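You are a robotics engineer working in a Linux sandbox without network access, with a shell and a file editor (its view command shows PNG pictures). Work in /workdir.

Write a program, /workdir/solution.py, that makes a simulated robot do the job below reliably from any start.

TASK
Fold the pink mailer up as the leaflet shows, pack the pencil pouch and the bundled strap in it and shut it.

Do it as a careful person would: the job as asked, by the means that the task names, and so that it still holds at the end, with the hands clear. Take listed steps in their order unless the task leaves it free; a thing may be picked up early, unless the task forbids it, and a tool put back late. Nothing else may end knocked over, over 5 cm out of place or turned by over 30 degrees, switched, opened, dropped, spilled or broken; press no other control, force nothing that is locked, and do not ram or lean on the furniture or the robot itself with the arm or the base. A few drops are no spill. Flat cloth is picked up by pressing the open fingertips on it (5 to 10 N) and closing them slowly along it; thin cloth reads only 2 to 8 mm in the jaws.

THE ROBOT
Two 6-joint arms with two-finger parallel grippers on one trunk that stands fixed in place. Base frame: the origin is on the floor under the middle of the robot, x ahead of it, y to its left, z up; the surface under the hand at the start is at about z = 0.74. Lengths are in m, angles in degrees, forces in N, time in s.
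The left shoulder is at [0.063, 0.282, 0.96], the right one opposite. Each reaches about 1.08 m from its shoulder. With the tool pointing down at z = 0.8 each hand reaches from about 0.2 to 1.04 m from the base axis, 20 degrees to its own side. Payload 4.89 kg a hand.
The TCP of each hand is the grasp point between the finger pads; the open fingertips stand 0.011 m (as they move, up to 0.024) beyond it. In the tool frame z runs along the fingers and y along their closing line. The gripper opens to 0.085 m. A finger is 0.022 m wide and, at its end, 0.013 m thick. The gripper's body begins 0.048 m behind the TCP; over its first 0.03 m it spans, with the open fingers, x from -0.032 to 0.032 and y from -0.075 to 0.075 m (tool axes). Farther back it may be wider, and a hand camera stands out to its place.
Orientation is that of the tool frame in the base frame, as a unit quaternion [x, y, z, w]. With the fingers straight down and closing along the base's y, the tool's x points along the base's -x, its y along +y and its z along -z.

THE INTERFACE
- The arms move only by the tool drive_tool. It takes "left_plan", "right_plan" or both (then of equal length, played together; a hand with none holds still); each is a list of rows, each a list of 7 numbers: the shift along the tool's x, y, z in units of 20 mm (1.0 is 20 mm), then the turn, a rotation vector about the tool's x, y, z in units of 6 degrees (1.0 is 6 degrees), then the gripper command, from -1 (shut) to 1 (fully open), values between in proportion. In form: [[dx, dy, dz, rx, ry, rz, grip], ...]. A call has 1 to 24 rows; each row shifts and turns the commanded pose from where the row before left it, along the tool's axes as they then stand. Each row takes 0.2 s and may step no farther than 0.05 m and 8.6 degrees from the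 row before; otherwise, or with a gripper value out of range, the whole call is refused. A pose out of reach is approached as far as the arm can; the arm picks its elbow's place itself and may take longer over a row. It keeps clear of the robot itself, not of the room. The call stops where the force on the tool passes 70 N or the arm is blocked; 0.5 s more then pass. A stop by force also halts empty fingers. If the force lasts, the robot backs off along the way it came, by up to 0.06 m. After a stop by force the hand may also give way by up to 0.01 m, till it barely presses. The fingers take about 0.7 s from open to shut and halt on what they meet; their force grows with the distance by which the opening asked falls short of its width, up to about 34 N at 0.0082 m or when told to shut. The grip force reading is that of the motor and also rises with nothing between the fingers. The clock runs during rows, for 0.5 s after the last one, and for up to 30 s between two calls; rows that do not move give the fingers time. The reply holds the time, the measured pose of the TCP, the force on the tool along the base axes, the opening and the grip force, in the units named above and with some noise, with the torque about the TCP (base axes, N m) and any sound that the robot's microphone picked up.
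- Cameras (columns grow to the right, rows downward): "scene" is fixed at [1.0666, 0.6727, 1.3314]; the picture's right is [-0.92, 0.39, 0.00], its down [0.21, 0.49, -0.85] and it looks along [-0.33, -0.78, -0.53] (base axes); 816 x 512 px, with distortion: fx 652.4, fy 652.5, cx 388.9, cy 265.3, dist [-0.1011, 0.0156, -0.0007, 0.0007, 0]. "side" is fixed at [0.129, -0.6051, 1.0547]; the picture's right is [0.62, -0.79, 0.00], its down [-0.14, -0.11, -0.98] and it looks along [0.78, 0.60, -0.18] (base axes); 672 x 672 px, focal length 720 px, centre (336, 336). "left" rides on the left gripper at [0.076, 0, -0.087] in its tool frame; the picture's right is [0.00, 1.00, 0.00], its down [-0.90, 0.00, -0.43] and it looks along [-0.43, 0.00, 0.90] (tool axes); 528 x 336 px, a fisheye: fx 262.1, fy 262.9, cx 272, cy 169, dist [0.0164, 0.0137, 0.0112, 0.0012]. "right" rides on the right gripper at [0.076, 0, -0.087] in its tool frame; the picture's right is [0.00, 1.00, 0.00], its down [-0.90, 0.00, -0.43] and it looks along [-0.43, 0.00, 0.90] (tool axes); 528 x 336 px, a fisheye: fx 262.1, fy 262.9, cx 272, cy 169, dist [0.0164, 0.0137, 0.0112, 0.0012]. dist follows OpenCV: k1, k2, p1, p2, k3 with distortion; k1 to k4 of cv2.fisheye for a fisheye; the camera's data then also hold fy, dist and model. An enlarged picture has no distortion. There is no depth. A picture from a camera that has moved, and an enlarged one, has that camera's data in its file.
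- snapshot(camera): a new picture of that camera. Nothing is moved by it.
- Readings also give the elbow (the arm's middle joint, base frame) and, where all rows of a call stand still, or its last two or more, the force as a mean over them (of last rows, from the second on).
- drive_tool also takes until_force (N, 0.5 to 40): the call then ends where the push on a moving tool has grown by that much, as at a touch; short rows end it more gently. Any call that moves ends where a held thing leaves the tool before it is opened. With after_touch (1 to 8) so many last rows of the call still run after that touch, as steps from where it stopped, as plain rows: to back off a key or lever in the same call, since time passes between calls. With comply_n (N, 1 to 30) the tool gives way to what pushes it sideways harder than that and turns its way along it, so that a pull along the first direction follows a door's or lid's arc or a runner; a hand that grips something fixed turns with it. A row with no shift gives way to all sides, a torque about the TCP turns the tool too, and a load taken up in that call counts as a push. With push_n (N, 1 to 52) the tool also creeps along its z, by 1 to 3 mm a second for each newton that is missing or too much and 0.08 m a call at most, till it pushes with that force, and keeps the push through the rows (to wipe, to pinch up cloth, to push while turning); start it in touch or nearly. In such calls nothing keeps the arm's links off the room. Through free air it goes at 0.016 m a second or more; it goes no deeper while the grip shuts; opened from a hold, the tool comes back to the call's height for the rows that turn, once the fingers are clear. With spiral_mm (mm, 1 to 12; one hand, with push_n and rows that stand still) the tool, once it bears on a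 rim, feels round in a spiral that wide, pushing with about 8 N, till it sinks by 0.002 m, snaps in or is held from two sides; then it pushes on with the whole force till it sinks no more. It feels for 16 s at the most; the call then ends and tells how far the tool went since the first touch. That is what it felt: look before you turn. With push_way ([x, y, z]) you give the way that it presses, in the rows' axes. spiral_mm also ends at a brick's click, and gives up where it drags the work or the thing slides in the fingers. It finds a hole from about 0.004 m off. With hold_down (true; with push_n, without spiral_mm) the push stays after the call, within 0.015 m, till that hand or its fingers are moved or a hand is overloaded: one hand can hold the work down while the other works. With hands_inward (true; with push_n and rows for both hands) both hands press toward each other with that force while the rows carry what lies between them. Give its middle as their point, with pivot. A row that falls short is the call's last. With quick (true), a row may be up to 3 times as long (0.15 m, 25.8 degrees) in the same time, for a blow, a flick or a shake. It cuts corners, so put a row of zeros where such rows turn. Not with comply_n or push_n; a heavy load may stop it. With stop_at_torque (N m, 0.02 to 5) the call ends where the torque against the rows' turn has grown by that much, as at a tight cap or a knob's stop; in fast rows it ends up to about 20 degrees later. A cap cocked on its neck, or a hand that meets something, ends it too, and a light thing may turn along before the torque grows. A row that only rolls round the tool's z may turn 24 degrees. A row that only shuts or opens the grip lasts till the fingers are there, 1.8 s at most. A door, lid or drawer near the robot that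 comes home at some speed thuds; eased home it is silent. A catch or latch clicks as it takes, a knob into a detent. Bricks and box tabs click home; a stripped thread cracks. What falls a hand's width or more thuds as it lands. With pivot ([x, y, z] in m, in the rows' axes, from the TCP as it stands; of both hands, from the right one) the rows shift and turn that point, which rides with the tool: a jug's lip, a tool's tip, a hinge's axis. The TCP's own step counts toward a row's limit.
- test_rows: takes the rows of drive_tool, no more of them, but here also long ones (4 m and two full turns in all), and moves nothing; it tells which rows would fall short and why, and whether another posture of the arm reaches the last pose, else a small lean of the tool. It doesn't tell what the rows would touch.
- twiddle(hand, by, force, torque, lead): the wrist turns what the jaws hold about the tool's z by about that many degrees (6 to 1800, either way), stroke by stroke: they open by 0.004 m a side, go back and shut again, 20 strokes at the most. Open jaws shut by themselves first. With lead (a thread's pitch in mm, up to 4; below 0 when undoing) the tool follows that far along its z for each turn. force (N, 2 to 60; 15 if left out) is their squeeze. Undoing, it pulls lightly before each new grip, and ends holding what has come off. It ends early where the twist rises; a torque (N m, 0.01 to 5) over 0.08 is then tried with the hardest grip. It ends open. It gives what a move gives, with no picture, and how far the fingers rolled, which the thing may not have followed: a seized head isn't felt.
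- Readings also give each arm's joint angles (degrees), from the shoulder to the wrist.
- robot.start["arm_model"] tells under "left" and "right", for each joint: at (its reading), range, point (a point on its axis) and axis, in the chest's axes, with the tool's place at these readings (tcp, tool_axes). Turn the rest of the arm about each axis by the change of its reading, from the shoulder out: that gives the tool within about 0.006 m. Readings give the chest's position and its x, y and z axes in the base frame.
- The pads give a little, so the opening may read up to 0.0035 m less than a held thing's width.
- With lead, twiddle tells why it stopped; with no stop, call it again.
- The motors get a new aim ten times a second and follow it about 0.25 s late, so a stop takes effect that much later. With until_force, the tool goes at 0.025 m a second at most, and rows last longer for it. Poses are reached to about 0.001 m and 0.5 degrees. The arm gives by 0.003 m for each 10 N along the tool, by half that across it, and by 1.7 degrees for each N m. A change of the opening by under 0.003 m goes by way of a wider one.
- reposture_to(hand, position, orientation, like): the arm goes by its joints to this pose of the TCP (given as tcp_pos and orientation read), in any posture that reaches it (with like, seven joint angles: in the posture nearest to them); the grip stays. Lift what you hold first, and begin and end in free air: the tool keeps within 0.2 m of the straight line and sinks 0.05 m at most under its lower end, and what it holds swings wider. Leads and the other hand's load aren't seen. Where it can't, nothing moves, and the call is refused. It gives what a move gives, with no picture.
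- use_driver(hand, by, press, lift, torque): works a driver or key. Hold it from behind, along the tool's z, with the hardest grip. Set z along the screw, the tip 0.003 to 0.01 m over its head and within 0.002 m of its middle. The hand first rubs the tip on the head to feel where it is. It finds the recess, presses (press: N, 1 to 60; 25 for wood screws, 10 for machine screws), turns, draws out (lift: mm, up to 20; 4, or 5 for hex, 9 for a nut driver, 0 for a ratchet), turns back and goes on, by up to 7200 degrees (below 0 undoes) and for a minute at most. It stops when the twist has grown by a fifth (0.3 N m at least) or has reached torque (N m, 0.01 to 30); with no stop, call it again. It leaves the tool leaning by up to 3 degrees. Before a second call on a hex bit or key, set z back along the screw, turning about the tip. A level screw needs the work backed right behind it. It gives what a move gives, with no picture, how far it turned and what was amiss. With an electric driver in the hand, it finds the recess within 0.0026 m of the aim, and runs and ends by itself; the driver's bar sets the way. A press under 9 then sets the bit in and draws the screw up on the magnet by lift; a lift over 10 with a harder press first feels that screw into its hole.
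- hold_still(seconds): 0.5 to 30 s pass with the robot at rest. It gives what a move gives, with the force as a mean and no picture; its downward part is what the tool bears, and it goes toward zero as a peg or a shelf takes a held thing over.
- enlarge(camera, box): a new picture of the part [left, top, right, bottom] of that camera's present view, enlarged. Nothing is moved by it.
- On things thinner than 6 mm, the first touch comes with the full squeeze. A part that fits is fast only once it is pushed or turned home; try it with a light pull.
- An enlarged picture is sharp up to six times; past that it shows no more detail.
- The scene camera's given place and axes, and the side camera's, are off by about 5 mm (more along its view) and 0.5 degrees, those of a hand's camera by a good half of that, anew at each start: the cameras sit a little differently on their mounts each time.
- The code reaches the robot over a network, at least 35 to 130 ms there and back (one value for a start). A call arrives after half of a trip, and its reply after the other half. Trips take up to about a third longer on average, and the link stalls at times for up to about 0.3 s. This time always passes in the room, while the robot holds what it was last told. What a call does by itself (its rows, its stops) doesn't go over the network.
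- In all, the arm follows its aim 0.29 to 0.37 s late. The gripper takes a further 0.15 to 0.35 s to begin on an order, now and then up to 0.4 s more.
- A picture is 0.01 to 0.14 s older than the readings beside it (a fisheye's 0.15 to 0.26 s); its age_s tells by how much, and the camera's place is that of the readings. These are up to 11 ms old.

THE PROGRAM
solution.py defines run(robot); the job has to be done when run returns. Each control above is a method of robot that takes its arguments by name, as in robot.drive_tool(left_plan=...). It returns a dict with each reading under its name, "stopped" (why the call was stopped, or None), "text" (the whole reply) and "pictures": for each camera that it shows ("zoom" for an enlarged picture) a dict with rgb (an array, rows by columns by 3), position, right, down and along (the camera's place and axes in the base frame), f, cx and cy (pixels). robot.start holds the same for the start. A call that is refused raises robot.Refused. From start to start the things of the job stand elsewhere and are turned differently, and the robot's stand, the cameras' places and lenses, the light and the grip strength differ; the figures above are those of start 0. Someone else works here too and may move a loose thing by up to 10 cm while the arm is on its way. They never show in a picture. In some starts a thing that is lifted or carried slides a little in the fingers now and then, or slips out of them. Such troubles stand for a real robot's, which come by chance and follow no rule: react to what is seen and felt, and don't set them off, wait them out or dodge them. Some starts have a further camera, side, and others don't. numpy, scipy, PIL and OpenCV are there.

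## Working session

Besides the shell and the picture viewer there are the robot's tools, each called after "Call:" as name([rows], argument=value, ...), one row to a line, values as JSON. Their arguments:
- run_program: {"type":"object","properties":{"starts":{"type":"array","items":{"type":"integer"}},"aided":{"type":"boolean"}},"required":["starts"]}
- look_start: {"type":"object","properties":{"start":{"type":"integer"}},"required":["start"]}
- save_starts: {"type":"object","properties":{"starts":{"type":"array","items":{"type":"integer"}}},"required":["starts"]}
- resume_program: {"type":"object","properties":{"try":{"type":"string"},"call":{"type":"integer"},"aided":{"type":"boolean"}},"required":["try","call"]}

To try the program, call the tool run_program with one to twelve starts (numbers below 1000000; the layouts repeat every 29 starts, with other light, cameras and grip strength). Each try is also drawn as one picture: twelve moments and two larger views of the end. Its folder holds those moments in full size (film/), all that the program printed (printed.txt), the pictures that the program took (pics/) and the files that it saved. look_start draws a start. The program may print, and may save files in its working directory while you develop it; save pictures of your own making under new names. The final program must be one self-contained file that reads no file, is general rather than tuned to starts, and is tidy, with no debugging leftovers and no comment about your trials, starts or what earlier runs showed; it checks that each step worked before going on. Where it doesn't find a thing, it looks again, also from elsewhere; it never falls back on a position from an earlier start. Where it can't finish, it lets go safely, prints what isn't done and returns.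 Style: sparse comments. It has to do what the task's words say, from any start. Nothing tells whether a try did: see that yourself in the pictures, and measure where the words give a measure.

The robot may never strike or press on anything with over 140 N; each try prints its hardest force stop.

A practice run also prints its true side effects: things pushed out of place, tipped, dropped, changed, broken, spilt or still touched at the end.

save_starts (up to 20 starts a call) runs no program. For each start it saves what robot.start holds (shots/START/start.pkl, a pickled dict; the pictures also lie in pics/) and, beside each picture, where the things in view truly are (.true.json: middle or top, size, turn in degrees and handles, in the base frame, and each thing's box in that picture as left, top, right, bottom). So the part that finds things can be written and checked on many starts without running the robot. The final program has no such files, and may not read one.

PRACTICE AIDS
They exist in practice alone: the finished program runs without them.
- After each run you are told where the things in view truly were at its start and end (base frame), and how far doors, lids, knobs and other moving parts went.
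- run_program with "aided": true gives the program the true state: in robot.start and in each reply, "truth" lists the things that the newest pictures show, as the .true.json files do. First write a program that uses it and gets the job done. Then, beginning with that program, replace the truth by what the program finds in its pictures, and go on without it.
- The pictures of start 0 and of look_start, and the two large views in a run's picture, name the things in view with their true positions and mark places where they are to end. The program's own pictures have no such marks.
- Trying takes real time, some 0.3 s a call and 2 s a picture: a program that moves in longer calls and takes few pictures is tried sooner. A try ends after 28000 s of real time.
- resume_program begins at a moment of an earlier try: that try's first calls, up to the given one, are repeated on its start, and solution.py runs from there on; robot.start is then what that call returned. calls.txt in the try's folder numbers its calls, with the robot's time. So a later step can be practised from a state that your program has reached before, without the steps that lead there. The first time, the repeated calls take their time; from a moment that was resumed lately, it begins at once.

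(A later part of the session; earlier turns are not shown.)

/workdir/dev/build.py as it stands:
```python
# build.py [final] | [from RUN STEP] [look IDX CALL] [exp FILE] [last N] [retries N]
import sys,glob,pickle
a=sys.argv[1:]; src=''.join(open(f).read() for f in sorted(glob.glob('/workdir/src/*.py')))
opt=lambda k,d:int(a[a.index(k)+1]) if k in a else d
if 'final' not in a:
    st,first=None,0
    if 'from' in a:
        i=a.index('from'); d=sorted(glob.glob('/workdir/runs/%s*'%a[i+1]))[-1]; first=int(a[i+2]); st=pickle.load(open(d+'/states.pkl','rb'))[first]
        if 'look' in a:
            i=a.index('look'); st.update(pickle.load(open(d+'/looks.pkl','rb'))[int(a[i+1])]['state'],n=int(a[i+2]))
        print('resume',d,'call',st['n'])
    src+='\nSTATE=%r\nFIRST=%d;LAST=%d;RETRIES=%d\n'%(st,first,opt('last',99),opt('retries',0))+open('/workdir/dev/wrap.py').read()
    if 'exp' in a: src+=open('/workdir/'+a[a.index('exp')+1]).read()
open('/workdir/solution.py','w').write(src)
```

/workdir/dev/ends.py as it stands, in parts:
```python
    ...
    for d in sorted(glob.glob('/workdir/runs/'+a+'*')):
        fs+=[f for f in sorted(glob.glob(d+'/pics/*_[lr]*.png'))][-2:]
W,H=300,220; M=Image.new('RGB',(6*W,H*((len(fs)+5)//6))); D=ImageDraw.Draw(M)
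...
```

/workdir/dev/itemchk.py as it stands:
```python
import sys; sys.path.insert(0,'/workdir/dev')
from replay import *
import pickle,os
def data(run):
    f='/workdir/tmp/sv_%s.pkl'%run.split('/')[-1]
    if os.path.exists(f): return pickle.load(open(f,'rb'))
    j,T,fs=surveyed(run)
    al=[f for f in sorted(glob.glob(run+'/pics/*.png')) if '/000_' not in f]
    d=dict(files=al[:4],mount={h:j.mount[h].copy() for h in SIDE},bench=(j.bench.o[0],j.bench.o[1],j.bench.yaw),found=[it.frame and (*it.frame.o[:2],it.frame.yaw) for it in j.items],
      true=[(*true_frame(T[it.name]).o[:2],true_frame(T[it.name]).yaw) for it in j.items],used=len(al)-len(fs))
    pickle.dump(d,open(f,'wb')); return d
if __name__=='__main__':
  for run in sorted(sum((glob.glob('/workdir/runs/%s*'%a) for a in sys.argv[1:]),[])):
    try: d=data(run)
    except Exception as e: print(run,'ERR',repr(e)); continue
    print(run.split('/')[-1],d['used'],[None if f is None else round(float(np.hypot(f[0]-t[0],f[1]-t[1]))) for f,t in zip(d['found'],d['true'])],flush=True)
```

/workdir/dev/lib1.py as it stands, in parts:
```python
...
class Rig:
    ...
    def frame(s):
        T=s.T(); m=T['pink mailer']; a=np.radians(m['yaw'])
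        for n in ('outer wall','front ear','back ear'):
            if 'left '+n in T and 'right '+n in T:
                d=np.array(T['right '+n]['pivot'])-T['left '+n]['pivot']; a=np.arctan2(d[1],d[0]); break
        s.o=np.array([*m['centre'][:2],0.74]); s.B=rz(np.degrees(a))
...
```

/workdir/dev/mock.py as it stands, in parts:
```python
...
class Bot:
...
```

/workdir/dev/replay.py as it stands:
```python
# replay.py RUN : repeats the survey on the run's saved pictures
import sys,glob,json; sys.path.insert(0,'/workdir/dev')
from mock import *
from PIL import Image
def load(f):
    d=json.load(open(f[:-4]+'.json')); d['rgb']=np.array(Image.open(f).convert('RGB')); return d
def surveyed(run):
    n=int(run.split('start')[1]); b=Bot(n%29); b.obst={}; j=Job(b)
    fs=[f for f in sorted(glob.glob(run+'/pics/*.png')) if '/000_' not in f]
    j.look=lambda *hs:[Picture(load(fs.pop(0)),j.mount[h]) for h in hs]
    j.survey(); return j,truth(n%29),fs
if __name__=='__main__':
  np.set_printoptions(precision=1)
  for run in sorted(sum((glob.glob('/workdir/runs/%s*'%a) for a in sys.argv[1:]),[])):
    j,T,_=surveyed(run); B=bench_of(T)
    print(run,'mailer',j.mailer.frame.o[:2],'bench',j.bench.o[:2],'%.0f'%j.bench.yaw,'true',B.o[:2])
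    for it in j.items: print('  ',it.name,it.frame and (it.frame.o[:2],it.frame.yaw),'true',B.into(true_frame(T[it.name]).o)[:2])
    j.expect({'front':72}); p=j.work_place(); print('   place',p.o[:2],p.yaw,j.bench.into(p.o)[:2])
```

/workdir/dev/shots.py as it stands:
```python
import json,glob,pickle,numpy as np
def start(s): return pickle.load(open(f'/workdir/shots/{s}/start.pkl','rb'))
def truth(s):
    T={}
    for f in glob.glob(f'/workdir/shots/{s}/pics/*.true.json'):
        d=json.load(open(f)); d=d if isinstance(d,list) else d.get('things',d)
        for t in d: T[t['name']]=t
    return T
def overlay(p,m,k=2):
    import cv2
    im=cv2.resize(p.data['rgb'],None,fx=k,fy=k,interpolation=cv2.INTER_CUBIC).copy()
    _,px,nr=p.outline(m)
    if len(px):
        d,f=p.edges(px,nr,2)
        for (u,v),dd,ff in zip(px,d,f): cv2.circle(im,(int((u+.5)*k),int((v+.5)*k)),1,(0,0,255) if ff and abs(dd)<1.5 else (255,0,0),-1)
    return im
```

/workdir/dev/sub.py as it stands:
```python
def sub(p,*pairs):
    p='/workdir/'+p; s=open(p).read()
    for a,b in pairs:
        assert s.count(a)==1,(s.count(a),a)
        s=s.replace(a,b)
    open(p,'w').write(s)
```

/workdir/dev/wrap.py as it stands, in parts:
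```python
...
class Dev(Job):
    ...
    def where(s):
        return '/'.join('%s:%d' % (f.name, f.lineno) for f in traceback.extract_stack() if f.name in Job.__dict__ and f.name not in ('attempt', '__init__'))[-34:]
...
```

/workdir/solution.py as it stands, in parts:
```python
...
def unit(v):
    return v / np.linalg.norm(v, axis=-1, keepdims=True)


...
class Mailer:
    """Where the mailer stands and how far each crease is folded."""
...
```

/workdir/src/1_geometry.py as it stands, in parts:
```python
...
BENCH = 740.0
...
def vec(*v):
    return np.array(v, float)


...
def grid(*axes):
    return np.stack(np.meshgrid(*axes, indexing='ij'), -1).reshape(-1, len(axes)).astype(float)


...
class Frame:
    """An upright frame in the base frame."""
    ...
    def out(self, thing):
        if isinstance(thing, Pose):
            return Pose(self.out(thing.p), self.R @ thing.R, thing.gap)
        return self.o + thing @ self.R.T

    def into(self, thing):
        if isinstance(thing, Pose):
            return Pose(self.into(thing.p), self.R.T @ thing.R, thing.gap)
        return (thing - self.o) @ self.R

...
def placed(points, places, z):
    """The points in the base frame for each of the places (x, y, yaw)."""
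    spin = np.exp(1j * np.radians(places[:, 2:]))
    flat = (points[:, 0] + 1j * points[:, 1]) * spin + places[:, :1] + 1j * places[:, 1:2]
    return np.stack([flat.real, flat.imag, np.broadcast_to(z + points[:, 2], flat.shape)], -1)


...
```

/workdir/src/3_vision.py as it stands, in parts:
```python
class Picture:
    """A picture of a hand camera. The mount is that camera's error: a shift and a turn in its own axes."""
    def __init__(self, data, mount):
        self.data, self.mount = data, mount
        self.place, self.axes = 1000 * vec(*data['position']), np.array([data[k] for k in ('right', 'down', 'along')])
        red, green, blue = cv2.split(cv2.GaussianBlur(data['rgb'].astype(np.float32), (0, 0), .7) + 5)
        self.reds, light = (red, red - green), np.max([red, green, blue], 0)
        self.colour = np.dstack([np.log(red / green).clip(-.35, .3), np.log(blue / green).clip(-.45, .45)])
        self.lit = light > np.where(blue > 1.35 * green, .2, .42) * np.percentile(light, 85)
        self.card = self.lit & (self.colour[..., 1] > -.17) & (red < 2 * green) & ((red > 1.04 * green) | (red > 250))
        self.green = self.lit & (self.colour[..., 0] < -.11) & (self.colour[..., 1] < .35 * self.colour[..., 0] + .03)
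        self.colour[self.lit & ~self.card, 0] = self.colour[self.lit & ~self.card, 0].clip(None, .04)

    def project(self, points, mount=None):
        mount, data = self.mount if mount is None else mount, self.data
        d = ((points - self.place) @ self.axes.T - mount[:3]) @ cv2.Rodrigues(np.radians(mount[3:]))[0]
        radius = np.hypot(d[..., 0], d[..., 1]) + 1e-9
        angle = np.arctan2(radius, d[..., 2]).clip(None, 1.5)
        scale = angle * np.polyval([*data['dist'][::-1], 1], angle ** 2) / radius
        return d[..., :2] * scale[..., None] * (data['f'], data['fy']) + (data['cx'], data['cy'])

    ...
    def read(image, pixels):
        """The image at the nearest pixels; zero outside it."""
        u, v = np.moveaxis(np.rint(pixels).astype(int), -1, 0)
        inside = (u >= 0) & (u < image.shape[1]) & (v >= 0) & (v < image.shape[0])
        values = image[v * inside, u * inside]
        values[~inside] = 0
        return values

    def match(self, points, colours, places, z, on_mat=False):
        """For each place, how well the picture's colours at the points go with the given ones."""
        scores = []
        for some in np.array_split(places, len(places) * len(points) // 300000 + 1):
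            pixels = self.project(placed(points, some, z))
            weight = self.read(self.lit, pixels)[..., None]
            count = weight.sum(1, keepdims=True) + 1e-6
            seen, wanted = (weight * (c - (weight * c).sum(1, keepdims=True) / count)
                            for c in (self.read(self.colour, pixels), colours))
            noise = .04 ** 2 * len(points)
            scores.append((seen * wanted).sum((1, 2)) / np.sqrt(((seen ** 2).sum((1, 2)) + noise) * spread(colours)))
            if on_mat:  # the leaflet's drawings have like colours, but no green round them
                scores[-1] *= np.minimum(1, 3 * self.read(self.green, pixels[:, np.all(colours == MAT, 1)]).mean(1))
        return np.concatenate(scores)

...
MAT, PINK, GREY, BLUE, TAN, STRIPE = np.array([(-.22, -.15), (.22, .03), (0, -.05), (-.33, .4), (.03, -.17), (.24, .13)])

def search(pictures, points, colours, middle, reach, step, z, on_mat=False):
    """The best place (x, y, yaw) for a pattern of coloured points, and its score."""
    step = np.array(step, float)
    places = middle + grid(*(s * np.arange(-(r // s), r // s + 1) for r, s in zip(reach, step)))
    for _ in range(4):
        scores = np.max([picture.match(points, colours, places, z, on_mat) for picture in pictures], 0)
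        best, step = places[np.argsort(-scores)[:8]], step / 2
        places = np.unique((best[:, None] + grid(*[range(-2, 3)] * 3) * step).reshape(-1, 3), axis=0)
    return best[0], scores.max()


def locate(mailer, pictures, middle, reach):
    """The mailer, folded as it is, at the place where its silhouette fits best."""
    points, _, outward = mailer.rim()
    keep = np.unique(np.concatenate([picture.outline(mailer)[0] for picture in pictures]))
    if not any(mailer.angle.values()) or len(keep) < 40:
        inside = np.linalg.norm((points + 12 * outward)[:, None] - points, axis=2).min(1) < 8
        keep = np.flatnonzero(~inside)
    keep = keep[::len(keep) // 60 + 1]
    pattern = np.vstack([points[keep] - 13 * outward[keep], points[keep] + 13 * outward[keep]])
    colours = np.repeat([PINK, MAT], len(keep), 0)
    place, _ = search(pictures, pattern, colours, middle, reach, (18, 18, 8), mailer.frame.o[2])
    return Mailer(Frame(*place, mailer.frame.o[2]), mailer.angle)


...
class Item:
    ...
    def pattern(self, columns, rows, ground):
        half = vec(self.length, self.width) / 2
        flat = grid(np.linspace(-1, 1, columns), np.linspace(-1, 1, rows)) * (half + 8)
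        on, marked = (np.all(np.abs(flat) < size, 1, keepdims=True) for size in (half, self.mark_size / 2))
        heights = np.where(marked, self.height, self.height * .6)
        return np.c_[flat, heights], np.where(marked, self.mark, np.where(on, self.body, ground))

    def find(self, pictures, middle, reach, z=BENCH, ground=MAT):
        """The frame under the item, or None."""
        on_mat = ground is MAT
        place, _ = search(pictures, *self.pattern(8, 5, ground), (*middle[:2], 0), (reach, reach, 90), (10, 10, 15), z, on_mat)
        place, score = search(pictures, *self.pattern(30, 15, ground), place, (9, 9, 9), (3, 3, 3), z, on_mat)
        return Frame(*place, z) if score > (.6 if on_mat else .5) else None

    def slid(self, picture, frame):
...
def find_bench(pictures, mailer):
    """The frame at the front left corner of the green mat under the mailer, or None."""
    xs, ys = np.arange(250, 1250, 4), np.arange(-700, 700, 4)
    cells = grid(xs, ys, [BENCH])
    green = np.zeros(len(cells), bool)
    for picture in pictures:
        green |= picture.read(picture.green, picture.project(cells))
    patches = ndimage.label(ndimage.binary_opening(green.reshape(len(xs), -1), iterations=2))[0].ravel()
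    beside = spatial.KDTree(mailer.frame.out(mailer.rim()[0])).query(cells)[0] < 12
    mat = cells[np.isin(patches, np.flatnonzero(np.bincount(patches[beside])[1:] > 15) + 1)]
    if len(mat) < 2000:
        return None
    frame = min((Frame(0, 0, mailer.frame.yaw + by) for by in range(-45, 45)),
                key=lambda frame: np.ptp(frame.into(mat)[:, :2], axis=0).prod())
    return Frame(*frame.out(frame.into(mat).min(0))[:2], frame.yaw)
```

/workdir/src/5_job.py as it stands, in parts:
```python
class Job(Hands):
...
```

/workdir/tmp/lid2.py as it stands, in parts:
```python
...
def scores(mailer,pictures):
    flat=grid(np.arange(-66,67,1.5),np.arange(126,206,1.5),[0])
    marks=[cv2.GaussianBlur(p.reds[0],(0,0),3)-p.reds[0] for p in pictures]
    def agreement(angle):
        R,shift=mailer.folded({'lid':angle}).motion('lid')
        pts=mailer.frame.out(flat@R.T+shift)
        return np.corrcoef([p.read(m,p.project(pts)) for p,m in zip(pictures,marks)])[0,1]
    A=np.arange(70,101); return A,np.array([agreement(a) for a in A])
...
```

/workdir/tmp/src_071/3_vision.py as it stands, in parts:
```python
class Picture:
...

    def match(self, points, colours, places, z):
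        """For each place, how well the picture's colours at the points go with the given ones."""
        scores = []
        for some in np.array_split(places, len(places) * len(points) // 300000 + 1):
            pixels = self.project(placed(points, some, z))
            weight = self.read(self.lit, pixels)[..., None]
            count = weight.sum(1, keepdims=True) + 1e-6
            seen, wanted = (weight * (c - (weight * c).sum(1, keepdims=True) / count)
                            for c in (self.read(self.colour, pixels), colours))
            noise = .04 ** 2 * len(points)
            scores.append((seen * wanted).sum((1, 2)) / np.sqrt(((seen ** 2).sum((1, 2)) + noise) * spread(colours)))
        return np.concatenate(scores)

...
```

```bash
cd /workdir; cat > dev/itemring.py <<'E'
import sys; sys.path.insert(0,'/workdir/dev')
from replay import *
import pickle
np.set_printoptions(precision=2)
def ring(it,m):
    a,b=it.length/2+m,it.width/2+m
    g=grid(np.linspace(-a,a,9),np.linspace(-b,b,5),[0]); return g[(abs(g[:,0])==a)|(abs(g[:,1])==b)]
R={}
for f in sorted(glob.glob('/workdir/tmp/sv_*.pkl')):
    d=pickle.load(open(f,'rb')); pics=[Picture(load(x),d['mount']['left' if 'left' in x else 'right']) for x in d['files'][:2]]
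    for p in pics:
        light=cv2.GaussianBlur(p.data['rgb'].astype(np.float32),(0,0),.7).max(2)+5
        p.green=(light>.25*np.percentile(light,85))&(p.colour[...,0]<-.13)&(p.colour[...,1]<.35*p.colour[...,0]+.03)|p.green
        p.lit=p.lit|p.green
    B=Frame(*d['bench']); items=Job(Bot(0)).items
    for it,t in list(zip(items,d['true'])):
        mid=B.out(vec(300,260,0)); P=it.pattern(8,5,MAT); Q=it.pattern(30,15,MAT)
        places=vec(*mid[:2],0)+grid(np.arange(-380,381,10),np.arange(-380,381,10),np.arange(-90,91,15))
        near=np.hypot(*(places[:,:2]-t[:2]).T)<50
        S=np.array([p.match(*P,places,BENCH) for p in pics]); keep=S.max(0)>.45; S=S[:,keep]; pl=places[keep]; near=near[keep]
        G=np.array([p.read(p.green,p.project(placed(ring(it,18),pl,BENCH))).mean(1) for p in pics])
        for full in .001,.5,.6,.7:
            sc=(S*np.minimum(1,(G+.001)/full)).max(0); bf=pl[~near][sc[~near].argmax()]
            R.setdefault((it.name,full),[]).append((sc[near].max(),sc[~near].max(),B.into(vec(*bf[:2],BENCH))[1]))
for k,v in R.items():
    v=np.array(v); print(k,'true low',np.sort(v[:,0])[:3],'false high',np.sort(v[:,1])[-3:],'at y',v[np.argsort(v[:,1])[-3:],2].round(),'margin',np.sort(v[:,0]-v[:,1])[:2])
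E
timeout 570 python dev/itemring.py; grep -n "\.lit" src/*.py | cut -c1-150
```

```text
('pencil pouch', 0.001) true low [0.77 0.85 0.86] false high [0.76 0.76 0.78] at y [522. 520. 510.] margin [0.04 0.08]
('pencil pouch', 0.5) true low [0.77 0.85 0.86] false high [0.67 0.68 0.72] at y [357. 359.  70.] margin [0.16 0.2 ]
('pencil pouch', 0.6) true low [0.77 0.85 0.86] false high [0.65 0.65 0.67] at y [354.  70. 357.] margin [0.16 0.26]
('pencil pouch', 0.7) true low [0.77 0.85 0.86] false high [0.62 0.63 0.67] at y [129. 358. 357.] margin [0.16 0.28]
('bundled strap', 0.001) true low [0.76 0.77 0.78] false high [0.63 0.63 0.64] at y [261. 274. 280.] margin [0.18 0.19]
('bundled strap', 0.5) true low [0.76 0.77 0.78] false high [0.62 0.63 0.63] at y [278. 261. 274.] margin [0.18 0.19]
('bundled strap', 0.6) true low [0.74 0.77 0.78] false high [0.61 0.63 0.63] at y [293. 261. 274.] margin [0.18 0.18]
('bundled strap', 0.7) true low [0.63 0.7  0.77] false high [0.6  0.61 0.63] at y [343. 413. 274.] margin [0.07 0.1 ]
src/3_vision.py:12:        self.lit = light > np.where(blue > 1.35 * green, .2, .42) * np.percentile(light, 85)
src/3_vision.py:13:        self.card = self.lit & (self.colour[..., 1] > -.17) & (red < 2 * green) & ((red > 1.04 * green) | (red > 250))
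src/3_vision.py:14:        self.green = self.lit & (self.colour[..., 0] < -.11) & (self.colour[..., 1] < .35 * self.colour[..., 0] + .03)
src/3_vision.py:15:        self.colour[self.lit & ~self.card, 0] = self.colour[self.lit & ~self.card, 0].clip(None, .04)
src/3_vision.py:39:            weight = self.read(self.lit, pixels)[..., None]
src/3_vision.py:51:        mask = np.zeros(self.lit.shape, np.uint8)
src/3_vision.py:58:        return np.corrcoef(np.r_[mask[self.lit], 0, 1], np.r_[self.colour[self.lit, 0], 0, 0])[0, 1]
src/3_vision.py:72:        keep = (np.abs(facing) > .2) & self.read(mask, middle - 4 * normal) & self.read(self.lit, middle - 4 * normal)
```

```bash
cd /workdir; python - <<'E'
import sys; sys.path.insert(0,'dev')
from sub import sub
sub('src/3_vision.py',
("""        self.green = self.lit & (self.colour[..., 0] < -.11) & (self.colour[..., 1] < .35 * self.colour[..., 0] + .03)
""","""        self.green = (light > .25) & (self.colour[..., 0] < -.11) & (self.colour[..., 1] < .35 * self.colour[..., 0] + .03)
"""),
("""        self.lit = light > np.where(blue > 1.35 * green, .2, .42) * np.percentile(light, 85)
""","""        light /= np.percentile(light, 85)
        self.lit = light > np.where(blue > 1.35 * green, .2, .42)
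"""),
("def match(self, points, colours, places, z, on_mat=False):","def match(self, points, colours, places, z):"),
("""            if on_mat:  # the leaflet's drawings have like colours, but no green round them
                scores[-1] *= np.minimum(1, 3 * self.read(self.green, pixels[:, np.all(colours == MAT, 1)]).mean(1))
""",""),
("weight = self.read(self.lit, pixels)[..., None]","weight = self.read(self.lit | self.green, pixels)[..., None]"),
("""def search(pictures, points, colours, middle, reach, step, z, on_mat=False):
    \"\"\"The best place (x, y, yaw) for a pattern of coloured points, and its score.\"\"\"
""","""def search(pictures, rate, middle, reach, step):
    \"\"\"The place (x, y, yaw) that rates best in one of the pictures, and its score.\"\"\"
"""),
("picture.match(points, colours, places, z, on_mat) for picture","rate(picture, places) for picture"),
("""    colours = np.repeat([PINK, MAT], len(keep), 0)
    place, _ = search(pictures, pattern, colours, middle, reach, (18, 18, 8), mailer.frame.o[2])
    return Mailer(Frame(*place, mailer.frame.o[2]), mailer.angle)
""","""    colours, z = np.repeat([PINK, MAT], len(keep), 0), mailer.frame.o[2]
    place, _ = search(pictures, lambda picture, places: picture.match(pattern, colours, places, z), middle, reach, (18, 18, 8))
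    return Mailer(Frame(*place, z), mailer.angle)
"""),
("""    def find(self, pictures, middle, reach, z=BENCH, ground=MAT):
        \"\"\"The frame under the item, or None.\"\"\"
        on_mat = ground is MAT
        place, _ = search(pictures, *self.pattern(8, 5, ground), (*middle[:2], 0), (reach, reach, 90), (10, 10, 15), z, on_mat)
        place, score = search(pictures, *self.pattern(30, 15, ground), place, (9, 9, 9), (3, 3, 3), z, on_mat)
        return Frame(*place, z) if score > (.6 if on_mat else .5) else None
""","""    def rating(self, columns, rows, ground, z):
        \"\"\"Rates places by the item's pattern. The leaflet's drawings have like colours, but no mat round them.\"\"\"
        def rate(picture, places):
            green = picture.read(picture.green, picture.project(placed(around, places, z))).mean(1) if ground is MAT else 1
            return picture.match(*pattern, places, z) * np.clip(green / .6, .75, 1)

        pattern, around = self.pattern(columns, rows, ground), grid(np.linspace(-1, 1, 9), np.linspace(-1, 1, 5), [0])
        around = around[np.abs(around).max(1) == 1] * (self.length / 2 + 18, self.width / 2 + 18, 0)
        return rate

    def find(self, pictures, middle, reach, z=BENCH, ground=MAT):
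        \"\"\"The frame under the item, or None.\"\"\"
        place, _ = search(pictures, self.rating(8, 5, ground, z), (*middle[:2], 0), (reach, reach, 90), (10, 10, 15))
        place, score = search(pictures, self.rating(30, 15, ground, z), place, (9, 9, 9), (3, 3, 3))
        return Frame(*place, z) if score > (.6 if ground is MAT else .5) else None
"""),
("picture.read(picture.green, picture.project(cells))","picture.read(picture.green & picture.lit, picture.project(cells))"))
E
sed -n 1,17p src/3_vision.py
cat > dev/cmpfind.py <<'E'
# old (tmp/final_v3.py) against new item finding on every saved picture that shows an item at its start place
import sys; sys.path.insert(0,'/workdir/dev')
from replay import *
import pickle
O={}; exec(open('/workdir/tmp/final_v3.py').read(),O)
np.set_printoptions(precision=2)
N=0; rows=[]
for f in sorted(glob.glob('/workdir/tmp/sv_*.pkl'))[int(sys.argv[1])::2]:
    d=pickle.load(open(f,'rb')); run=d['files'][0].split('/pics')[0]
    new=Job(Bot(0)).items; old=O['Job'](Bot(0)).items
    for x in sorted(glob.glob(run+'/pics/*_[lr]*.png'))[6:]:
        J=json.load(open(x[:-4]+'.json')); pos=1000*vec(*J['position']); al=vec(*J['along'])
        for a,b,t in zip(new,old,d['true']):
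            v=vec(*t[:2],BENCH)-pos
            if np.linalg.norm(v)>300 or unit(v)@al<.85: continue
            m=d['mount']['left' if 'left' in x else 'right']; D=load(x); pn,po=Picture(D,m),O['Picture'](D,m)
            if O['search']([po],*b.pattern(30,15,O['MAT']),vec(*t),(6,6,3),(3,3,3),BENCH)[1]<.62: continue
            fo,fn=b.find([po],vec(*t[:2],0),130),a.find([pn],vec(*t[:2],0),130)
            so=O['search']([po],*b.pattern(30,15,O['MAT']),vec(*t),(6,6,3),(3,3,3),BENCH)[1]; sn=search([pn],a.rating(30,15,MAT,BENCH),vec(*t),(6,6,3),(3,3,3))[1]
            e=[99 if q is None else np.hypot(*(q.o[:2]-t[:2])) for q in (fo,fn)]; rows.append([so,sn,*e])
            if sn<so-.06 or e[1]>e[0]+1.5: print(x.split('/runs/')[1],a.name,np.array(rows[-1]),flush=True)
rows=np.array(rows); print(len(rows),'old,new score, old,new err: min',rows.min(0),'mean',rows.mean(0),'max',rows.max(0))
E
(python dev/cmpfind.py 0 > tmp/c0.txt 2>&1 &); timeout 560 python dev/cmpfind.py 1 > tmp/c1.txt 2>&1; sleep 15; cat tmp/c0.txt tmp/c1.txt
```

```text
class Picture:
    """A picture of a hand camera. The mount is that camera's error: a shift and a turn in its own axes."""

    def __init__(self, data, mount):
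        self.data, self.mount = data, mount
        self.place, self.axes = 1000 * vec(*data['position']), np.array([data[k] for k in ('right', 'down', 'along')])
        red, green, blue = cv2.split(cv2.GaussianBlur(data['rgb'].astype(np.float32), (0, 0), .7) + 5)
        self.reds, light = (red, red - green), np.max([red, green, blue], 0)
        self.colour = np.dstack([np.log(red / green).clip(-.35, .3), np.log(blue / green).clip(-.45, .45)])
        light /= np.percentile(light, 85)
        self.lit = light > np.where(blue > 1.35 * green, .2, .42)
        self.card = self.lit & (self.colour[..., 1] > -.17) & (red < 2 * green) & ((red > 1.04 * green) | (red > 250))
        self.green = (light > .25) & (self.colour[..., 0] < -.11) & (self.colour[..., 1] < .35 * self.colour[..., 0] + .03)
        self.colour[self.lit & ~self.card, 0] = self.colour[self.lit & ~self.card, 0].clip(None, .04)

28 old,new score, old,new err: min [0.76 0.83 0.62 0.12] mean [0.89 0.9  2.69 2.42] max [ 0.95  0.95 10.75 10.76]
26 old,new score, old,new err: min [0.79 0.83 0.53 0.53] mean [0.9  0.91 1.76 1.74] max [0.94 0.95 5.64 5.64]
```

```bash
cd /workdir; mkdir -p tmp/svold; cp tmp/sv_*.pkl tmp/svold/; rm tmp/sv_*.pkl; (python dev/itemchk.py 078 079 > tmp/ic1.txt 2>&1 &) ; python dev/itemchk.py 080 073 > tmp/ic2.txt 2>&1; sleep 5; cat tmp/ic1.txt tmp/ic2.txt | paste - - - -; python - <<'E'
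import pickle,glob,numpy as np
dm=[];db=[]
for f in glob.glob('tmp/svold/*.pkl'):
    a=pickle.load(open(f,'rb'))
    try:b=pickle.load(open('tmp/'+f.split('/')[-1],'rb'))
    except FileNotFoundError: continue
    dm.append(max(np.abs(a['mount'][h]-b['mount'][h]).max() for h in a['mount'])); db.append(np.abs(np.subtract(a['bench'],b['bench'])).max())
print(len(dm),'mount diff',max(dm),'bench diff',max(db))
E
```

```text
078_start109 4 [2, 2]	078_start117 4 [2, 3]	078_start126 4 [3, 1]	078_start147 4 [2, 2]
079_start130 4 [1, 2]	079_start132 4 [1, 2]	079_start137 4 [3, 2]	079_start150 4 [2, 1]
079_start153 4 [3, 1]	079_start164 4 [2, 1]	/workdir/runs/079_start170 ERR FileNotFoundError(2, 'No such file or directory')	079_start177 4 [1, 2]
073_start20 4 [1, 2]	073_start21 4 [2, 0]	073_start22 4 [2, 2]	073_start23 4 [2, 1]
080_start245634 4 [2, 4]	080_start30468 4 [2, 2]	080_start343599 4 [1, 0]	080_start506589 4 [3, 2]
080_start594819 4 [1, 2]	080_start622500 4 [2, 2]	080_start659007 4 [1, 0]	080_start705989 4 [2, 3]
080_start707780 4 [2, 2]	080_start758533 4 [0, 1]	080_start801464 4 [1, 1]	080_start802558 4 [2, 2]
27 mount diff 2.675675544017153e-06 bench diff 1.452408447732978e-06
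```

```bash
cd /workdir; python dev/build.py final; cp solution.py tmp/final_v4.py; diff tmp/final_v3.py solution.py | grep -c '^[<>]'; awk 'length>130' solution.py | wc -l; python dev/mock.py 4 2>&1 | head -3; python -c "
import random
random.seed(11)
print([29*random.randrange(100,30000)+l for l in (4,23,24,26,27,28,11,14,22,8,19,21)])"
```

```text
35
0
   drag bundled strap [158. 323.] [  32. -105.]
4 at [665.  90.] -90.0 right [('left', 12, 0), ('right', 0, 0)] calls 256 t493
     acking the pouch | left box 2 ('fol', ['pack:1292'])
[432771, 825595, 534842, 817159, 745269, 445410, 432256, 485474, 815444, 561071, 183357, 178371]
```

Call:
run_program(starts=[432771,825595,534842,817159,745269,445410,432256,485474,815444,561071,183357,178371])

```text
start 432771: the program ran to its end; ended at 1149 s after 569 calls; force stops 0; side effects: none; picture: runs/081_start432771/film.png
truly, at the start (base frame, m): pink mailer middle [0.708, 0.157, 0.741], turned -88.0 degrees; pencil pouch middle [0.968, 0.32, 0.749], turned -81.0 degrees; pink mailer inside top [0.712, 0.158, 0.743], turned -88.0 degrees; bundled strap middle [0.988, -0.068, 0.748], turned 99.0 degrees; pink mailer left inner wall middle [0.701, 0.343, 0.741], turned to 0.0 degrees (shut 90.0, open 0.0); pink mailer left wall top middle [0.702, 0.311, 0.741], turned to 0.0 degrees (shut 90.0, open 0.0); pink mailer left front ear middle [0.622, 0.265, 0.741], turned to -0.0 degrees (shut 90.0, open 0.0); pink mailer left outer wall middle [0.703, 0.278, 0.741], turned to -0.0 degrees (shut 90.0, open 0.0); pink mailer left back ear middle [0.786, 0.272, 0.741], turned to 0.0 degrees (shut 90.0, open 0.0); pink mailer front wall middle [0.625, 0.154, 0.741], turned to 0.0 degrees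 (shut 90.0, open 0.0); pink mailer right front ear middle [0.631, 0.043, 0.741], turned to -0.0 degrees (shut 90.0, open 0.0); pink mailer right inner wall middle [0.716, -0.028, 0.741], turned to 0.0 degrees (shut 90.0, open 0.0); pivot pin middle [0.715, -0.27, 0.763], turned -90.0 degrees; pink mailer right wall top middle [0.715, 0.004, 0.741], turned to 0.0 degrees (shut 90.0, open 0.0); pink mailer right outer wall middle [0.713, 0.037, 0.741], turned to -0.0 degrees (shut 90.0, open 0.0); pink mailer left lid wing middle [0.87, 0.265, 0.741], turned to 0.0 degrees (shut 90.0, open 0.0)
truly, at the end (base frame, m): pink mailer middle [0.66, 0.107, 0.741], turned -81.0 degrees; pencil pouch middle [0.655, 0.113, 0.752], turned -82.0 degrees; pink mailer inside top [0.664, 0.108, 0.743], turned -81.0 degrees; bundled strap middle [0.657, 0.109, 0.769], turned -81.0 degrees; pink mailer right wall top middle [0.674, 0.02, 0.801], turned to 84.7 degrees (shut 90.0, open 0.0); pink mailer left wall top middle [0.647, 0.194, 0.8], turned to 91.4 degrees (shut 90.0, open 0.0); pink mailer left front ear middle [0.615, 0.188, 0.771], turned to 89.4 degrees (shut 90.0, open 0.0); pink mailer right outer wall middle [0.675, 0.017, 0.771], turned to 89.5 degrees (shut 90.0, open 0.0); pink mailer left outer wall middle [0.646, 0.197, 0.771], turned to 89.5 degrees (shut 90.0, open 0.0); pink mailer right front ear middle [0.642, 0.015, 0.771], turned to 89.4 degrees (shut 90.0, open 0.0); pink mailer right inner wall middle [0.674, 0.024, 0.772], turned to 94.6 degrees (shut 90.0, open 0.0); pink mailer right lid wing middle [0.675, 0.029, 0.777], turned to 90.1 degrees (shut 90.0, open 0.0); pink mailer left inner wall middle [0.647, 0.19, 0.771], turned to 87.9 degrees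 (shut 90.0, open 0.0); pivot pin middle [0.715, -0.27, 0.763], turned -90.0 degrees; pink mailer left lid wing middle [0.651, 0.182, 0.777], turned to 100.2 degrees (shut 90.0, open 0.0); pink mailer right back ear middle [0.704, 0.025, 0.77], turned to 89.5 degrees (shut 90.0, open 0.0)
truly, parts that move: pink mailer left inner wall turns from 90 (shut) to 0 (open) degrees: 0 at the start, 0 to 108.9 on the way, 87.9 at the end; pink mailer left wall top turns from 90 (shut) to 0 (open) degrees: 0 at the start, 0 to 94.2 on the way, 91.4 at the end; pink mailer left front ear turns from 90 (shut) to 0 (open) degrees: -0 at the start, -1.2 to 153.7 on the way, 89.4 at the end; pink mailer left outer wall turns from 90 (shut) to 0 (open) degrees: -0 at the start, -0.2 to 90.4 on the way, 89.5 at the end; pink mailer left back ear turns from 90 (shut) to 0 (open) degrees: 0 at the start, -30.6 to 154 on the way, 89.5 at the end; pink mailer front wall turns from 90 (shut) to 0 (open) degrees: 0 at the start, 0 to 98.2 on the way, 85.7 at the end; pink mailer right front ear turns from 90 (shut) to 0 (open) degrees: -0 at the start, -1.2 to 147.8 on the way, 89.4 at the end; pink mailer right inner wall turns from 90 (shut) to 0 (open) degrees: 0 at the start, 0 to 109 on the way, 94.6 at the end
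Trying again, as the front panel is folded by only 0 degrees.
Trying again, as the left wing panel is folded by only 73 degrees.
Trying again, as the left wing panel is folded by only 73 degrees.
Trying again, as the left wing panel is folded by only 74 degrees.
Trying again, as the left wing panel is folded by only 73 degrees.
Trying again, as the left wing panel is folded by only 74 degrees.
The mailer is folded, packed and shut.

start 825595: the program ran to its end; ended at 822 s after 392 calls; force stops 0; side effects: none; picture: runs/081_start825595/film.png
truly, at the start (base frame, m): pink mailer middle [0.69, -0.1, 0.741], turned -121.0 degrees; pencil pouch middle [0.876, 0.125, 0.749], turned -38.0 degrees; pink mailer inside top [0.694, -0.102, 0.743], turned -121.0 degrees; bundled strap middle [0.757, -0.367, 0.748], turned -169.0 degrees; pink mailer right inner wall middle [0.594, -0.259, 0.741], turned to 0.0 degrees (shut 90.0, open 0.0); pink mailer right wall top middle [0.611, -0.231, 0.741], turned to 0.0 degrees (shut 90.0, open 0.0); pink mailer right outer wall middle [0.628, -0.203, 0.741], turned to -0.0 degrees (shut 90.0, open 0.0); pink mailer right back ear middle [0.703, -0.238, 0.741], turned to 0.0 degrees (shut 90.0, open 0.0); pink mailer right front ear middle [0.563, -0.153, 0.741], turned to -0.0 degrees (shut 90.0, open 0.0); pivot pin middle [0.665, -0.47, 0.763], turned -90.0 degrees; pink mailer right lid wing middle [0.78, -0.272, 0.741], turned to 0.0 degrees (shut 90.0, open 0.0); return spring middle [0.735, -0.47, 0.755], turned -90.0 degrees; pink mailer back wall middle [0.762, -0.143, 0.741], turned to -0.0 degrees (shut 90.0, open 0.0); press ram middle [0.815, -0.47, 0.791], turned -90.0 degrees;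 pink mailer front wall middle [0.619, -0.057, 0.741], turned to 0.0 degrees (shut 90.0, open 0.0); ball grip middle [0.665, -0.555, 0.758], turned -90.0 degrees
truly, at the end (base frame, m): pink mailer middle [0.626, -0.019, 0.741], turned -90.0 degrees; pencil pouch middle [0.618, -0.013, 0.752], turned -91.0 degrees; pink mailer inside top [0.63, -0.019, 0.743], turned -90.0 degrees; bundled strap middle [0.619, -0.02, 0.769], turned -90.0 degrees; pink mailer left wall top middle [0.625, 0.069, 0.8], turned to 93.7 degrees (shut 90.0, open 0.0); pink mailer right wall top middle [0.627, -0.107, 0.8], turned to 91.0 degrees (shut 90.0, open 0.0); pink mailer left outer wall middle [0.625, 0.072, 0.771], turned to 89.5 degrees (shut 90.0, open 0.0); pink mailer left front ear middle [0.593, 0.068, 0.771], turned to 89.4 degrees (shut 90.0, open 0.0); pink mailer right outer wall middle [0.627, -0.11, 0.771], turned to 89.5 degrees (shut 90.0, open 0.0); pink mailer right front ear middle [0.594, -0.107, 0.771], turned to 89.4 degrees (shut 90.0, open 0.0); pink mailer left lid wing middle [0.626, 0.061, 0.777], turned to 89.0 degrees (shut 90.0, open 0.0); pink mailer left inner wall middle [0.625, 0.065, 0.771], turned to 85.6 degrees (shut 90.0, open 0.0); pink mailer right inner wall middle [0.627, -0.103, 0.771], turned to 88.3 degrees (shut 90.0, open 0.0); pink mailer left back ear middle [0.655, 0.069, 0.769], turned to 89.5 degrees (shut 90.0, open 0.0); pink mailer right lid wing middle [0.627, -0.097, 0.777], turned to 94.7 degrees (shut 90.0, open 0.0); pink mailer right back ear middle [0.656, -0.106, 0.769], turned to 89.5 degrees (shut 90.0, open 0.0)
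truly, parts that move: pink mailer right inner wall turns from 90 (shut) to 0 (open) degrees: 0 at the start, 0 to 102.3 on the way, 88.3 at the end; pink mailer right wall top turns from 90 (shut) to 0 (open) degrees: 0 at the start, 0 to 93.8 on the way, 91 at the end; pink mailer right outer wall turns from 90 (shut) to 0 (open) degrees: -0 at the start, -0 to 90.4 on the way, 89.5 at the end; pink mailer right back ear turns from 90 (shut) to 0 (open) degrees: 0 at the start, -27.4 to 148.8 on the way, 89.5 at the end; pink mailer right front ear turns from 90 (shut) to 0 (open) degrees: -0 at the start, -1.2 to 156.9 on the way, 89.4 at the end; pink mailer right lid wing turns from 90 (shut) to 0 (open) degrees: 0 at the start, 0 to 172 on the way, 94.7 at the end; pink mailer back wall turns from 90 (shut) to 0 (open) degrees: -0 at the start, -0 to 149.9 on the way, 91.3 at the end; pink mailer front wall turns from 90 (shut) to 0 (open) degrees: 0 at the start, 0 to 96.2 on the way, 86 at the end
Trying again, as the back panel is folded by only 1 degrees.
Trying again, as the right wing panel is folded by only 73 degrees.
The mailer is folded, packed and shut.

start 534842: the program ran to its end; ended at 702 s after 333 calls; force stops 0; side effects: none; picture: runs/081_start534842/film.png
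truly, at the start (base frame, m): pink mailer middle [0.707, 0.104, 0.741], turned -95.0 degrees; pencil pouch middle [0.931, 0.251, 0.749], turned -22.0 degrees; pink mailer inside top [0.711, 0.103, 0.743], turned -95.0 degrees; bundled strap middle [0.885, -0.154, 0.748], turned 151.0 degrees; pink mailer left inner wall middle [0.725, 0.289, 0.741], turned to 0.0 degrees (shut 90.0, open 0.0); pink mailer left wall top middle [0.722, 0.257, 0.741], turned to 0.0 degrees (shut 90.0, open 0.0); pink mailer left outer wall middle [0.719, 0.224, 0.741], turned to -0.0 degrees (shut 90.0, open 0.0); pink mailer left front ear middle [0.636, 0.222, 0.741], turned to -0.0 degrees (shut 90.0, open 0.0); pink mailer left back ear middle [0.8, 0.207, 0.741], turned to 0.0 degrees (shut 90.0, open 0.0); pink mailer front wall middle [0.625, 0.112, 0.741], turned to 0.0 degrees (shut 90.0, open 0.0); pink mailer right inner wall middle [0.69, -0.081, 0.741], turned to 0.0 degrees (shut 90.0, open 0.0); pivot pin middle [0.715, -0.27, 0.763], turned -90.0 degrees; pink mailer left lid wing middle [0.882, 0.189, 0.741], turned to 0.0 degrees (shut 90.0, open 0.0); pink mailer back wall middle [0.791, 0.096, 0.741], turned to -0.0 degrees (shut 90.0, open 0.0); pink mailer right wall top middle [0.693, -0.049, 0.741], turned to 0.0 degrees (shut 90.0, open 0.0); pink mailer right outer wall middle [0.696, -0.016, 0.741], turned to -0.0 degrees (shut 90.0, open 0.0)
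truly, at the end (base frame, m): pink mailer middle [0.661, 0.084, 0.741], turned -86.0 degrees; pencil pouch middle [0.653, 0.084, 0.752], turned -86.0 degrees; pink mailer inside top [0.665, 0.085, 0.743], turned -86.0 degrees; bundled strap middle [0.654, 0.084, 0.769], turned -86.0 degrees; pink mailer left wall top middle [0.655, 0.172, 0.8], turned to 93.0 degrees (shut 90.0, open 0.0); pink mailer right wall top middle [0.667, -0.003, 0.8], turned to 90.7 degrees (shut 90.0, open 0.0); pink mailer left outer wall middle [0.655, 0.175, 0.771], turned to 89.5 degrees (shut 90.0, open 0.0); pink mailer left front ear middle [0.623, 0.17, 0.771], turned to 89.4 degrees (shut 90.0, open 0.0); pivot pin middle [0.715, -0.27, 0.763], turned -90.0 degrees; pink mailer right outer wall middle [0.667, -0.007, 0.771], turned to 89.5 degrees (shut 90.0, open 0.0); pink mailer right front ear middle [0.635, -0.005, 0.771], turned to 89.4 degrees (shut 90.0, open 0.0); pink mailer left lid wing middle [0.656, 0.164, 0.777], turned to 89.0 degrees (shut 90.0, open 0.0); pink mailer left inner wall middle [0.655, 0.168, 0.771], turned to 86.3 degrees (shut 90.0, open 0.0); pink mailer right lid wing middle [0.667, 0.005, 0.777], turned to 90.5 degrees (shut 90.0, open 0.0); pink mailer right inner wall middle [0.667, 0.001, 0.771], turned to 88.6 degrees (shut 90.0, open 0.0); pink mailer left back ear middle [0.685, 0.174, 0.769], turned to 89.5 degrees (shut 90.0, open 0.0)
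truly, parts that move: pink mailer left inner wall turns from 90 (shut) to 0 (open) degrees: 0 at the start, 0 to 109.8 on the way, 86.3 at the end; pink mailer left wall top turns from 90 (shut) to 0 (open) degrees: 0 at the start, 0 to 93.7 on the way, 93 at the end; pink mailer left outer wall turns from 90 (shut) to 0 (open) degrees: -0 at the start, -0.1 to 90.4 on the way, 89.5 at the end; pink mailer left front ear turns from 90 (shut) to 0 (open) degrees: -0 at the start, -1.2 to 158.1 on the way, 89.4 at the end; pink mailer left back ear turns from 90 (shut) to 0 (open) degrees: 0 at the start, -28.7 to 150.4 on the way, 89.5 at the end; pink mailer front wall turns from 90 (shut) to 0 (open) degrees: 0 at the start, 0 to 96.1 on the way, 85.8 at the end; pink mailer right inner wall turns from 90 (shut) to 0 (open) degrees: 0 at the start, 0 to 106.4 on the way, 88.6 at the end; pink mailer left lid wing turns from 90 (shut) to 0 (open) degrees: 0 at the start, -2.9 to 160.7 on the way, 89 at the end
The mailer is folded, packed and shut.

start 817159: the program ran to its end; ended at 707 s after 332 calls; force stops 0; side effects: none; picture: runs/081_start817159/film.png
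truly, at the start (base frame, m): pink mailer middle [0.718, 0.113, 0.741], turned -114.0 degrees; pencil pouch middle [0.922, 0.308, 0.749], turned 179.0 degrees; pink mailer inside top [0.721, 0.111, 0.743], turned -114.0 degrees; bundled strap middle [0.824, -0.159, 0.748], turned 135.0 degrees; pivot pin middle [0.715, -0.27, 0.763], turned -90.0 degrees; pink mailer right inner wall middle [0.643, -0.057, 0.741], turned to 0.0 degrees (shut 90.0, open 0.0); pink mailer right wall top middle [0.656, -0.027, 0.741], turned to 0.0 degrees (shut 90.0, open 0.0); pink mailer left front ear middle [0.687, 0.248, 0.741], turned to -0.0 degrees (shut 90.0, open 0.0); ball grip middle [0.715, -0.355, 0.758], turned -90.0 degrees; pink mailer right outer wall middle [0.669, 0.003, 0.741], turned to -0.0 degrees (shut 90.0, open 0.0); return spring middle [0.785, -0.27, 0.755], turned -90.0 degrees; pink mailer right front ear middle [0.598, 0.044, 0.741], turned to -0.0 degrees (shut 90.0, open 0.0); pink mailer right back ear middle [0.748, -0.022, 0.741], turned to 0.0 degrees (shut 90.0, open 0.0); press ram middle [0.865, -0.27, 0.791], turned -90.0 degrees; pink mailer front wall middle [0.642, 0.146, 0.741], turned to 0.0 degrees (shut 90.0, open 0.0); upper die middle [0.785, -0.355, 0.752], turned -90.0 degrees
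truly, at the end (base frame, m): pink mailer middle [0.665, 0.102, 0.741], turned -86.0 degrees; pencil pouch middle [0.658, 0.106, 0.752], turned 95.0 degrees; pink mailer inside top [0.669, 0.102, 0.743], turned -86.0 degrees; bundled strap middle [0.66, 0.103, 0.769], turned -85.0 degrees; pink mailer right wall top middle [0.671, 0.015, 0.8], turned to 90.7 degrees (shut 90.0, open 0.0); pink mailer left wall top middle [0.658, 0.19, 0.8], turned to 92.6 degrees (shut 90.0, open 0.0); pink mailer right outer wall middle [0.672, 0.011, 0.771], turned to 89.5 degrees (shut 90.0, open 0.0); pink mailer left front ear middle [0.626, 0.187, 0.771], turned to 89.4 degrees (shut 90.0, open 0.0); pink mailer right front ear middle [0.639, 0.012, 0.771], turned to 89.4 degrees (shut 90.0, open 0.0); pink mailer left outer wall middle [0.658, 0.193, 0.771], turned to 89.5 degrees (shut 90.0, open 0.0); pink mailer right lid wing middle [0.671, 0.023, 0.777], turned to 90.5 degrees (shut 90.0, open 0.0); pink mailer right inner wall middle [0.671, 0.018, 0.771], turned to 88.6 degrees (shut 90.0, open 0.0); pink mailer left lid wing middle [0.659, 0.181, 0.777], turned to 90.7 degrees (shut 90.0, open 0.0); pink mailer left inner wall middle [0.658, 0.186, 0.771], turned to 86.7 degrees (shut 90.0, open 0.0); pivot pin middle [0.715, -0.27, 0.763], turned -90.0 degrees; pink mailer right back ear middle [0.701, 0.017, 0.769], turned to 89.5 degrees (shut 90.0, open 0.0)
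truly, parts that move: pink mailer right inner wall turns from 90 (shut) to 0 (open) degrees: 0 at the start, 0 to 108.7 on the way, 88.6 at the end; pink mailer right wall top turns from 90 (shut) to 0 (open) degrees: 0 at the start, 0 to 93.7 on the way, 90.7 at the end; pink mailer left front ear turns from 90 (shut) to 0 (open) degrees: -0 at the start, -1.2 to 153.1 on the way, 89.4 at the end; pink mailer right outer wall turns from 90 (shut) to 0 (open) degrees: -0 at the start, -0 to 90.4 on the way, 89.5 at the end; pink mailer right front ear turns from 90 (shut) to 0 (open) degrees: -0 at the start, -1.2 to 152.8 on the way, 89.4 at the end; pink mailer right back ear turns from 90 (shut) to 0 (open) degrees: 0 at the start, -26.9 to 149.4 on the way, 89.5 at the end; pink mailer front wall turns from 90 (shut) to 0 (open) degrees: 0 at the start, 0 to 95.9 on the way, 86.6 at the end; pink mailer left outer wall turns from 90 (shut) to 0 (open) degrees: -0 at the start, -0.1 to 90.4 on the way, 89.5 at the end
The mailer is folded, packed and shut.

start 745269: the program ran to its end; ended at 692 s after 336 calls; force stops 0; side effects: none; picture: runs/081_start745269/film.png
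truly, at the start (base frame, m): pink mailer middle [0.723, 0.075, 0.741], turned -110.0 degrees; pencil pouch middle [0.942, 0.201, 0.749], turned -19.0 degrees; pink mailer inside top [0.726, 0.073, 0.743], turned -110.0 degrees; bundled strap middle [0.825, -0.278, 0.748], turned -9.0 degrees; pink mailer left front ear middle [0.684, 0.207, 0.741], turned to -0.0 degrees (shut 90.0, open 0.0); pivot pin middle [0.715, -0.37, 0.763], turned -90.0 degrees; pink mailer left wall top middle [0.775, 0.219, 0.741], turned to 0.0 degrees (shut 90.0, open 0.0); pink mailer left outer wall middle [0.764, 0.188, 0.741], turned to -0.0 degrees (shut 90.0, open 0.0); pink mailer right inner wall middle [0.659, -0.099, 0.741], turned to 0.0 degrees (shut 90.0, open 0.0); pink mailer left inner wall middle [0.787, 0.249, 0.741], turned to 0.0 degrees (shut 90.0, open 0.0); pink mailer front wall middle [0.644, 0.104, 0.741], turned to 0.0 degrees (shut 90.0, open 0.0); pink mailer right wall top middle [0.67, -0.069, 0.741], turned to 0.0 degrees (shut 90.0, open 0.0); ball grip middle [0.715, -0.455, 0.758], turned -90.0 degrees; return spring middle [0.785, -0.37, 0.755], turned -90.0 degrees; pink mailer left back ear middle [0.838, 0.151, 0.741], turned to 0.0 degrees (shut 90.0, open 0.0); pink mailer right outer wall middle [0.681, -0.038, 0.741], turned to -0.0 degrees (shut 90.0, open 0.0)
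truly, at the end (base frame, m): pink mailer middle [0.665, 0.001, 0.741], turned -86.0 degrees; pencil pouch middle [0.656, 0.005, 0.752], turned -85.0 degrees; pink mailer inside top [0.669, 0.001, 0.743], turned -86.0 degrees; bundled strap middle [0.655, 0.0, 0.769], turned 95.0 degrees; pink mailer left wall top middle [0.659, 0.088, 0.8], turned to 91.1 degrees (shut 90.0, open 0.0); pink mailer right wall top middle [0.671, -0.087, 0.801], turned to 89.8 degrees (shut 90.0, open 0.0); pink mailer left outer wall middle [0.659, 0.092, 0.771], turned to 89.5 degrees (shut 90.0, open 0.0); pink mailer left front ear middle [0.627, 0.086, 0.771], turned to 89.4 degrees (shut 90.0, open 0.0); pink mailer right outer wall middle [0.671, -0.09, 0.771], turned to 89.5 degrees (shut 90.0, open 0.0); pink mailer right front ear middle [0.639, -0.089, 0.771], turned to 89.4 degrees (shut 90.0, open 0.0); pink mailer left lid wing middle [0.66, 0.081, 0.777], turned to 89.0 degrees (shut 90.0, open 0.0); pink mailer left inner wall middle [0.659, 0.085, 0.771], turned to 88.2 degrees (shut 90.0, open 0.0); pink mailer right lid wing middle [0.671, -0.078, 0.777], turned to 89.9 degrees (shut 90.0, open 0.0); pink mailer right inner wall middle [0.671, -0.083, 0.772], turned to 89.5 degrees (shut 90.0, open 0.0); pivot pin middle [0.715, -0.37, 0.763], turned -90.0 degrees; pink mailer left back ear middle [0.688, 0.09, 0.769], turned to 89.5 degrees (shut 90.0, open 0.0)
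truly, parts that move: pink mailer left front ear turns from 90 (shut) to 0 (open) degrees: -0 at the start, -1.2 to 157.3 on the way, 89.4 at the end; pink mailer left wall top turns from 90 (shut) to 0 (open) degrees: 0 at the start, 0 to 92.9 on the way, 91.1 at the end; pink mailer left outer wall turns from 90 (shut) to 0 (open) degrees: -0 at the start, -0.1 to 90.5 on the way, 89.5 at the end; pink mailer right inner wall turns from 90 (shut) to 0 (open) degrees: 0 at the start, 0 to 109.8 on the way, 89.5 at the end; pink mailer left inner wall turns from 90 (shut) to 0 (open) degrees: 0 at the start, 0 to 109.3 on the way, 88.2 at the end; pink mailer front wall turns from 90 (shut) to 0 (open) degrees: 0 at the start, 0 to 97.3 on the way, 86 at the end; pink mailer right wall top turns from 90 (shut) to 0 (open) degrees: 0 at the start, 0 to 93 on the way, 89.8 at the end; pink mailer left back ear turns from 90 (shut) to 0 (open) degrees: 0 at the start, -27.6 to 150.6 on the way, 89.5 at the end
The mailer is folded, packed and shut.

start 445410: the program ran to its end; ended at 778 s after 373 calls; force stops 0; side effects: none; picture: runs/081_start445410/film.png
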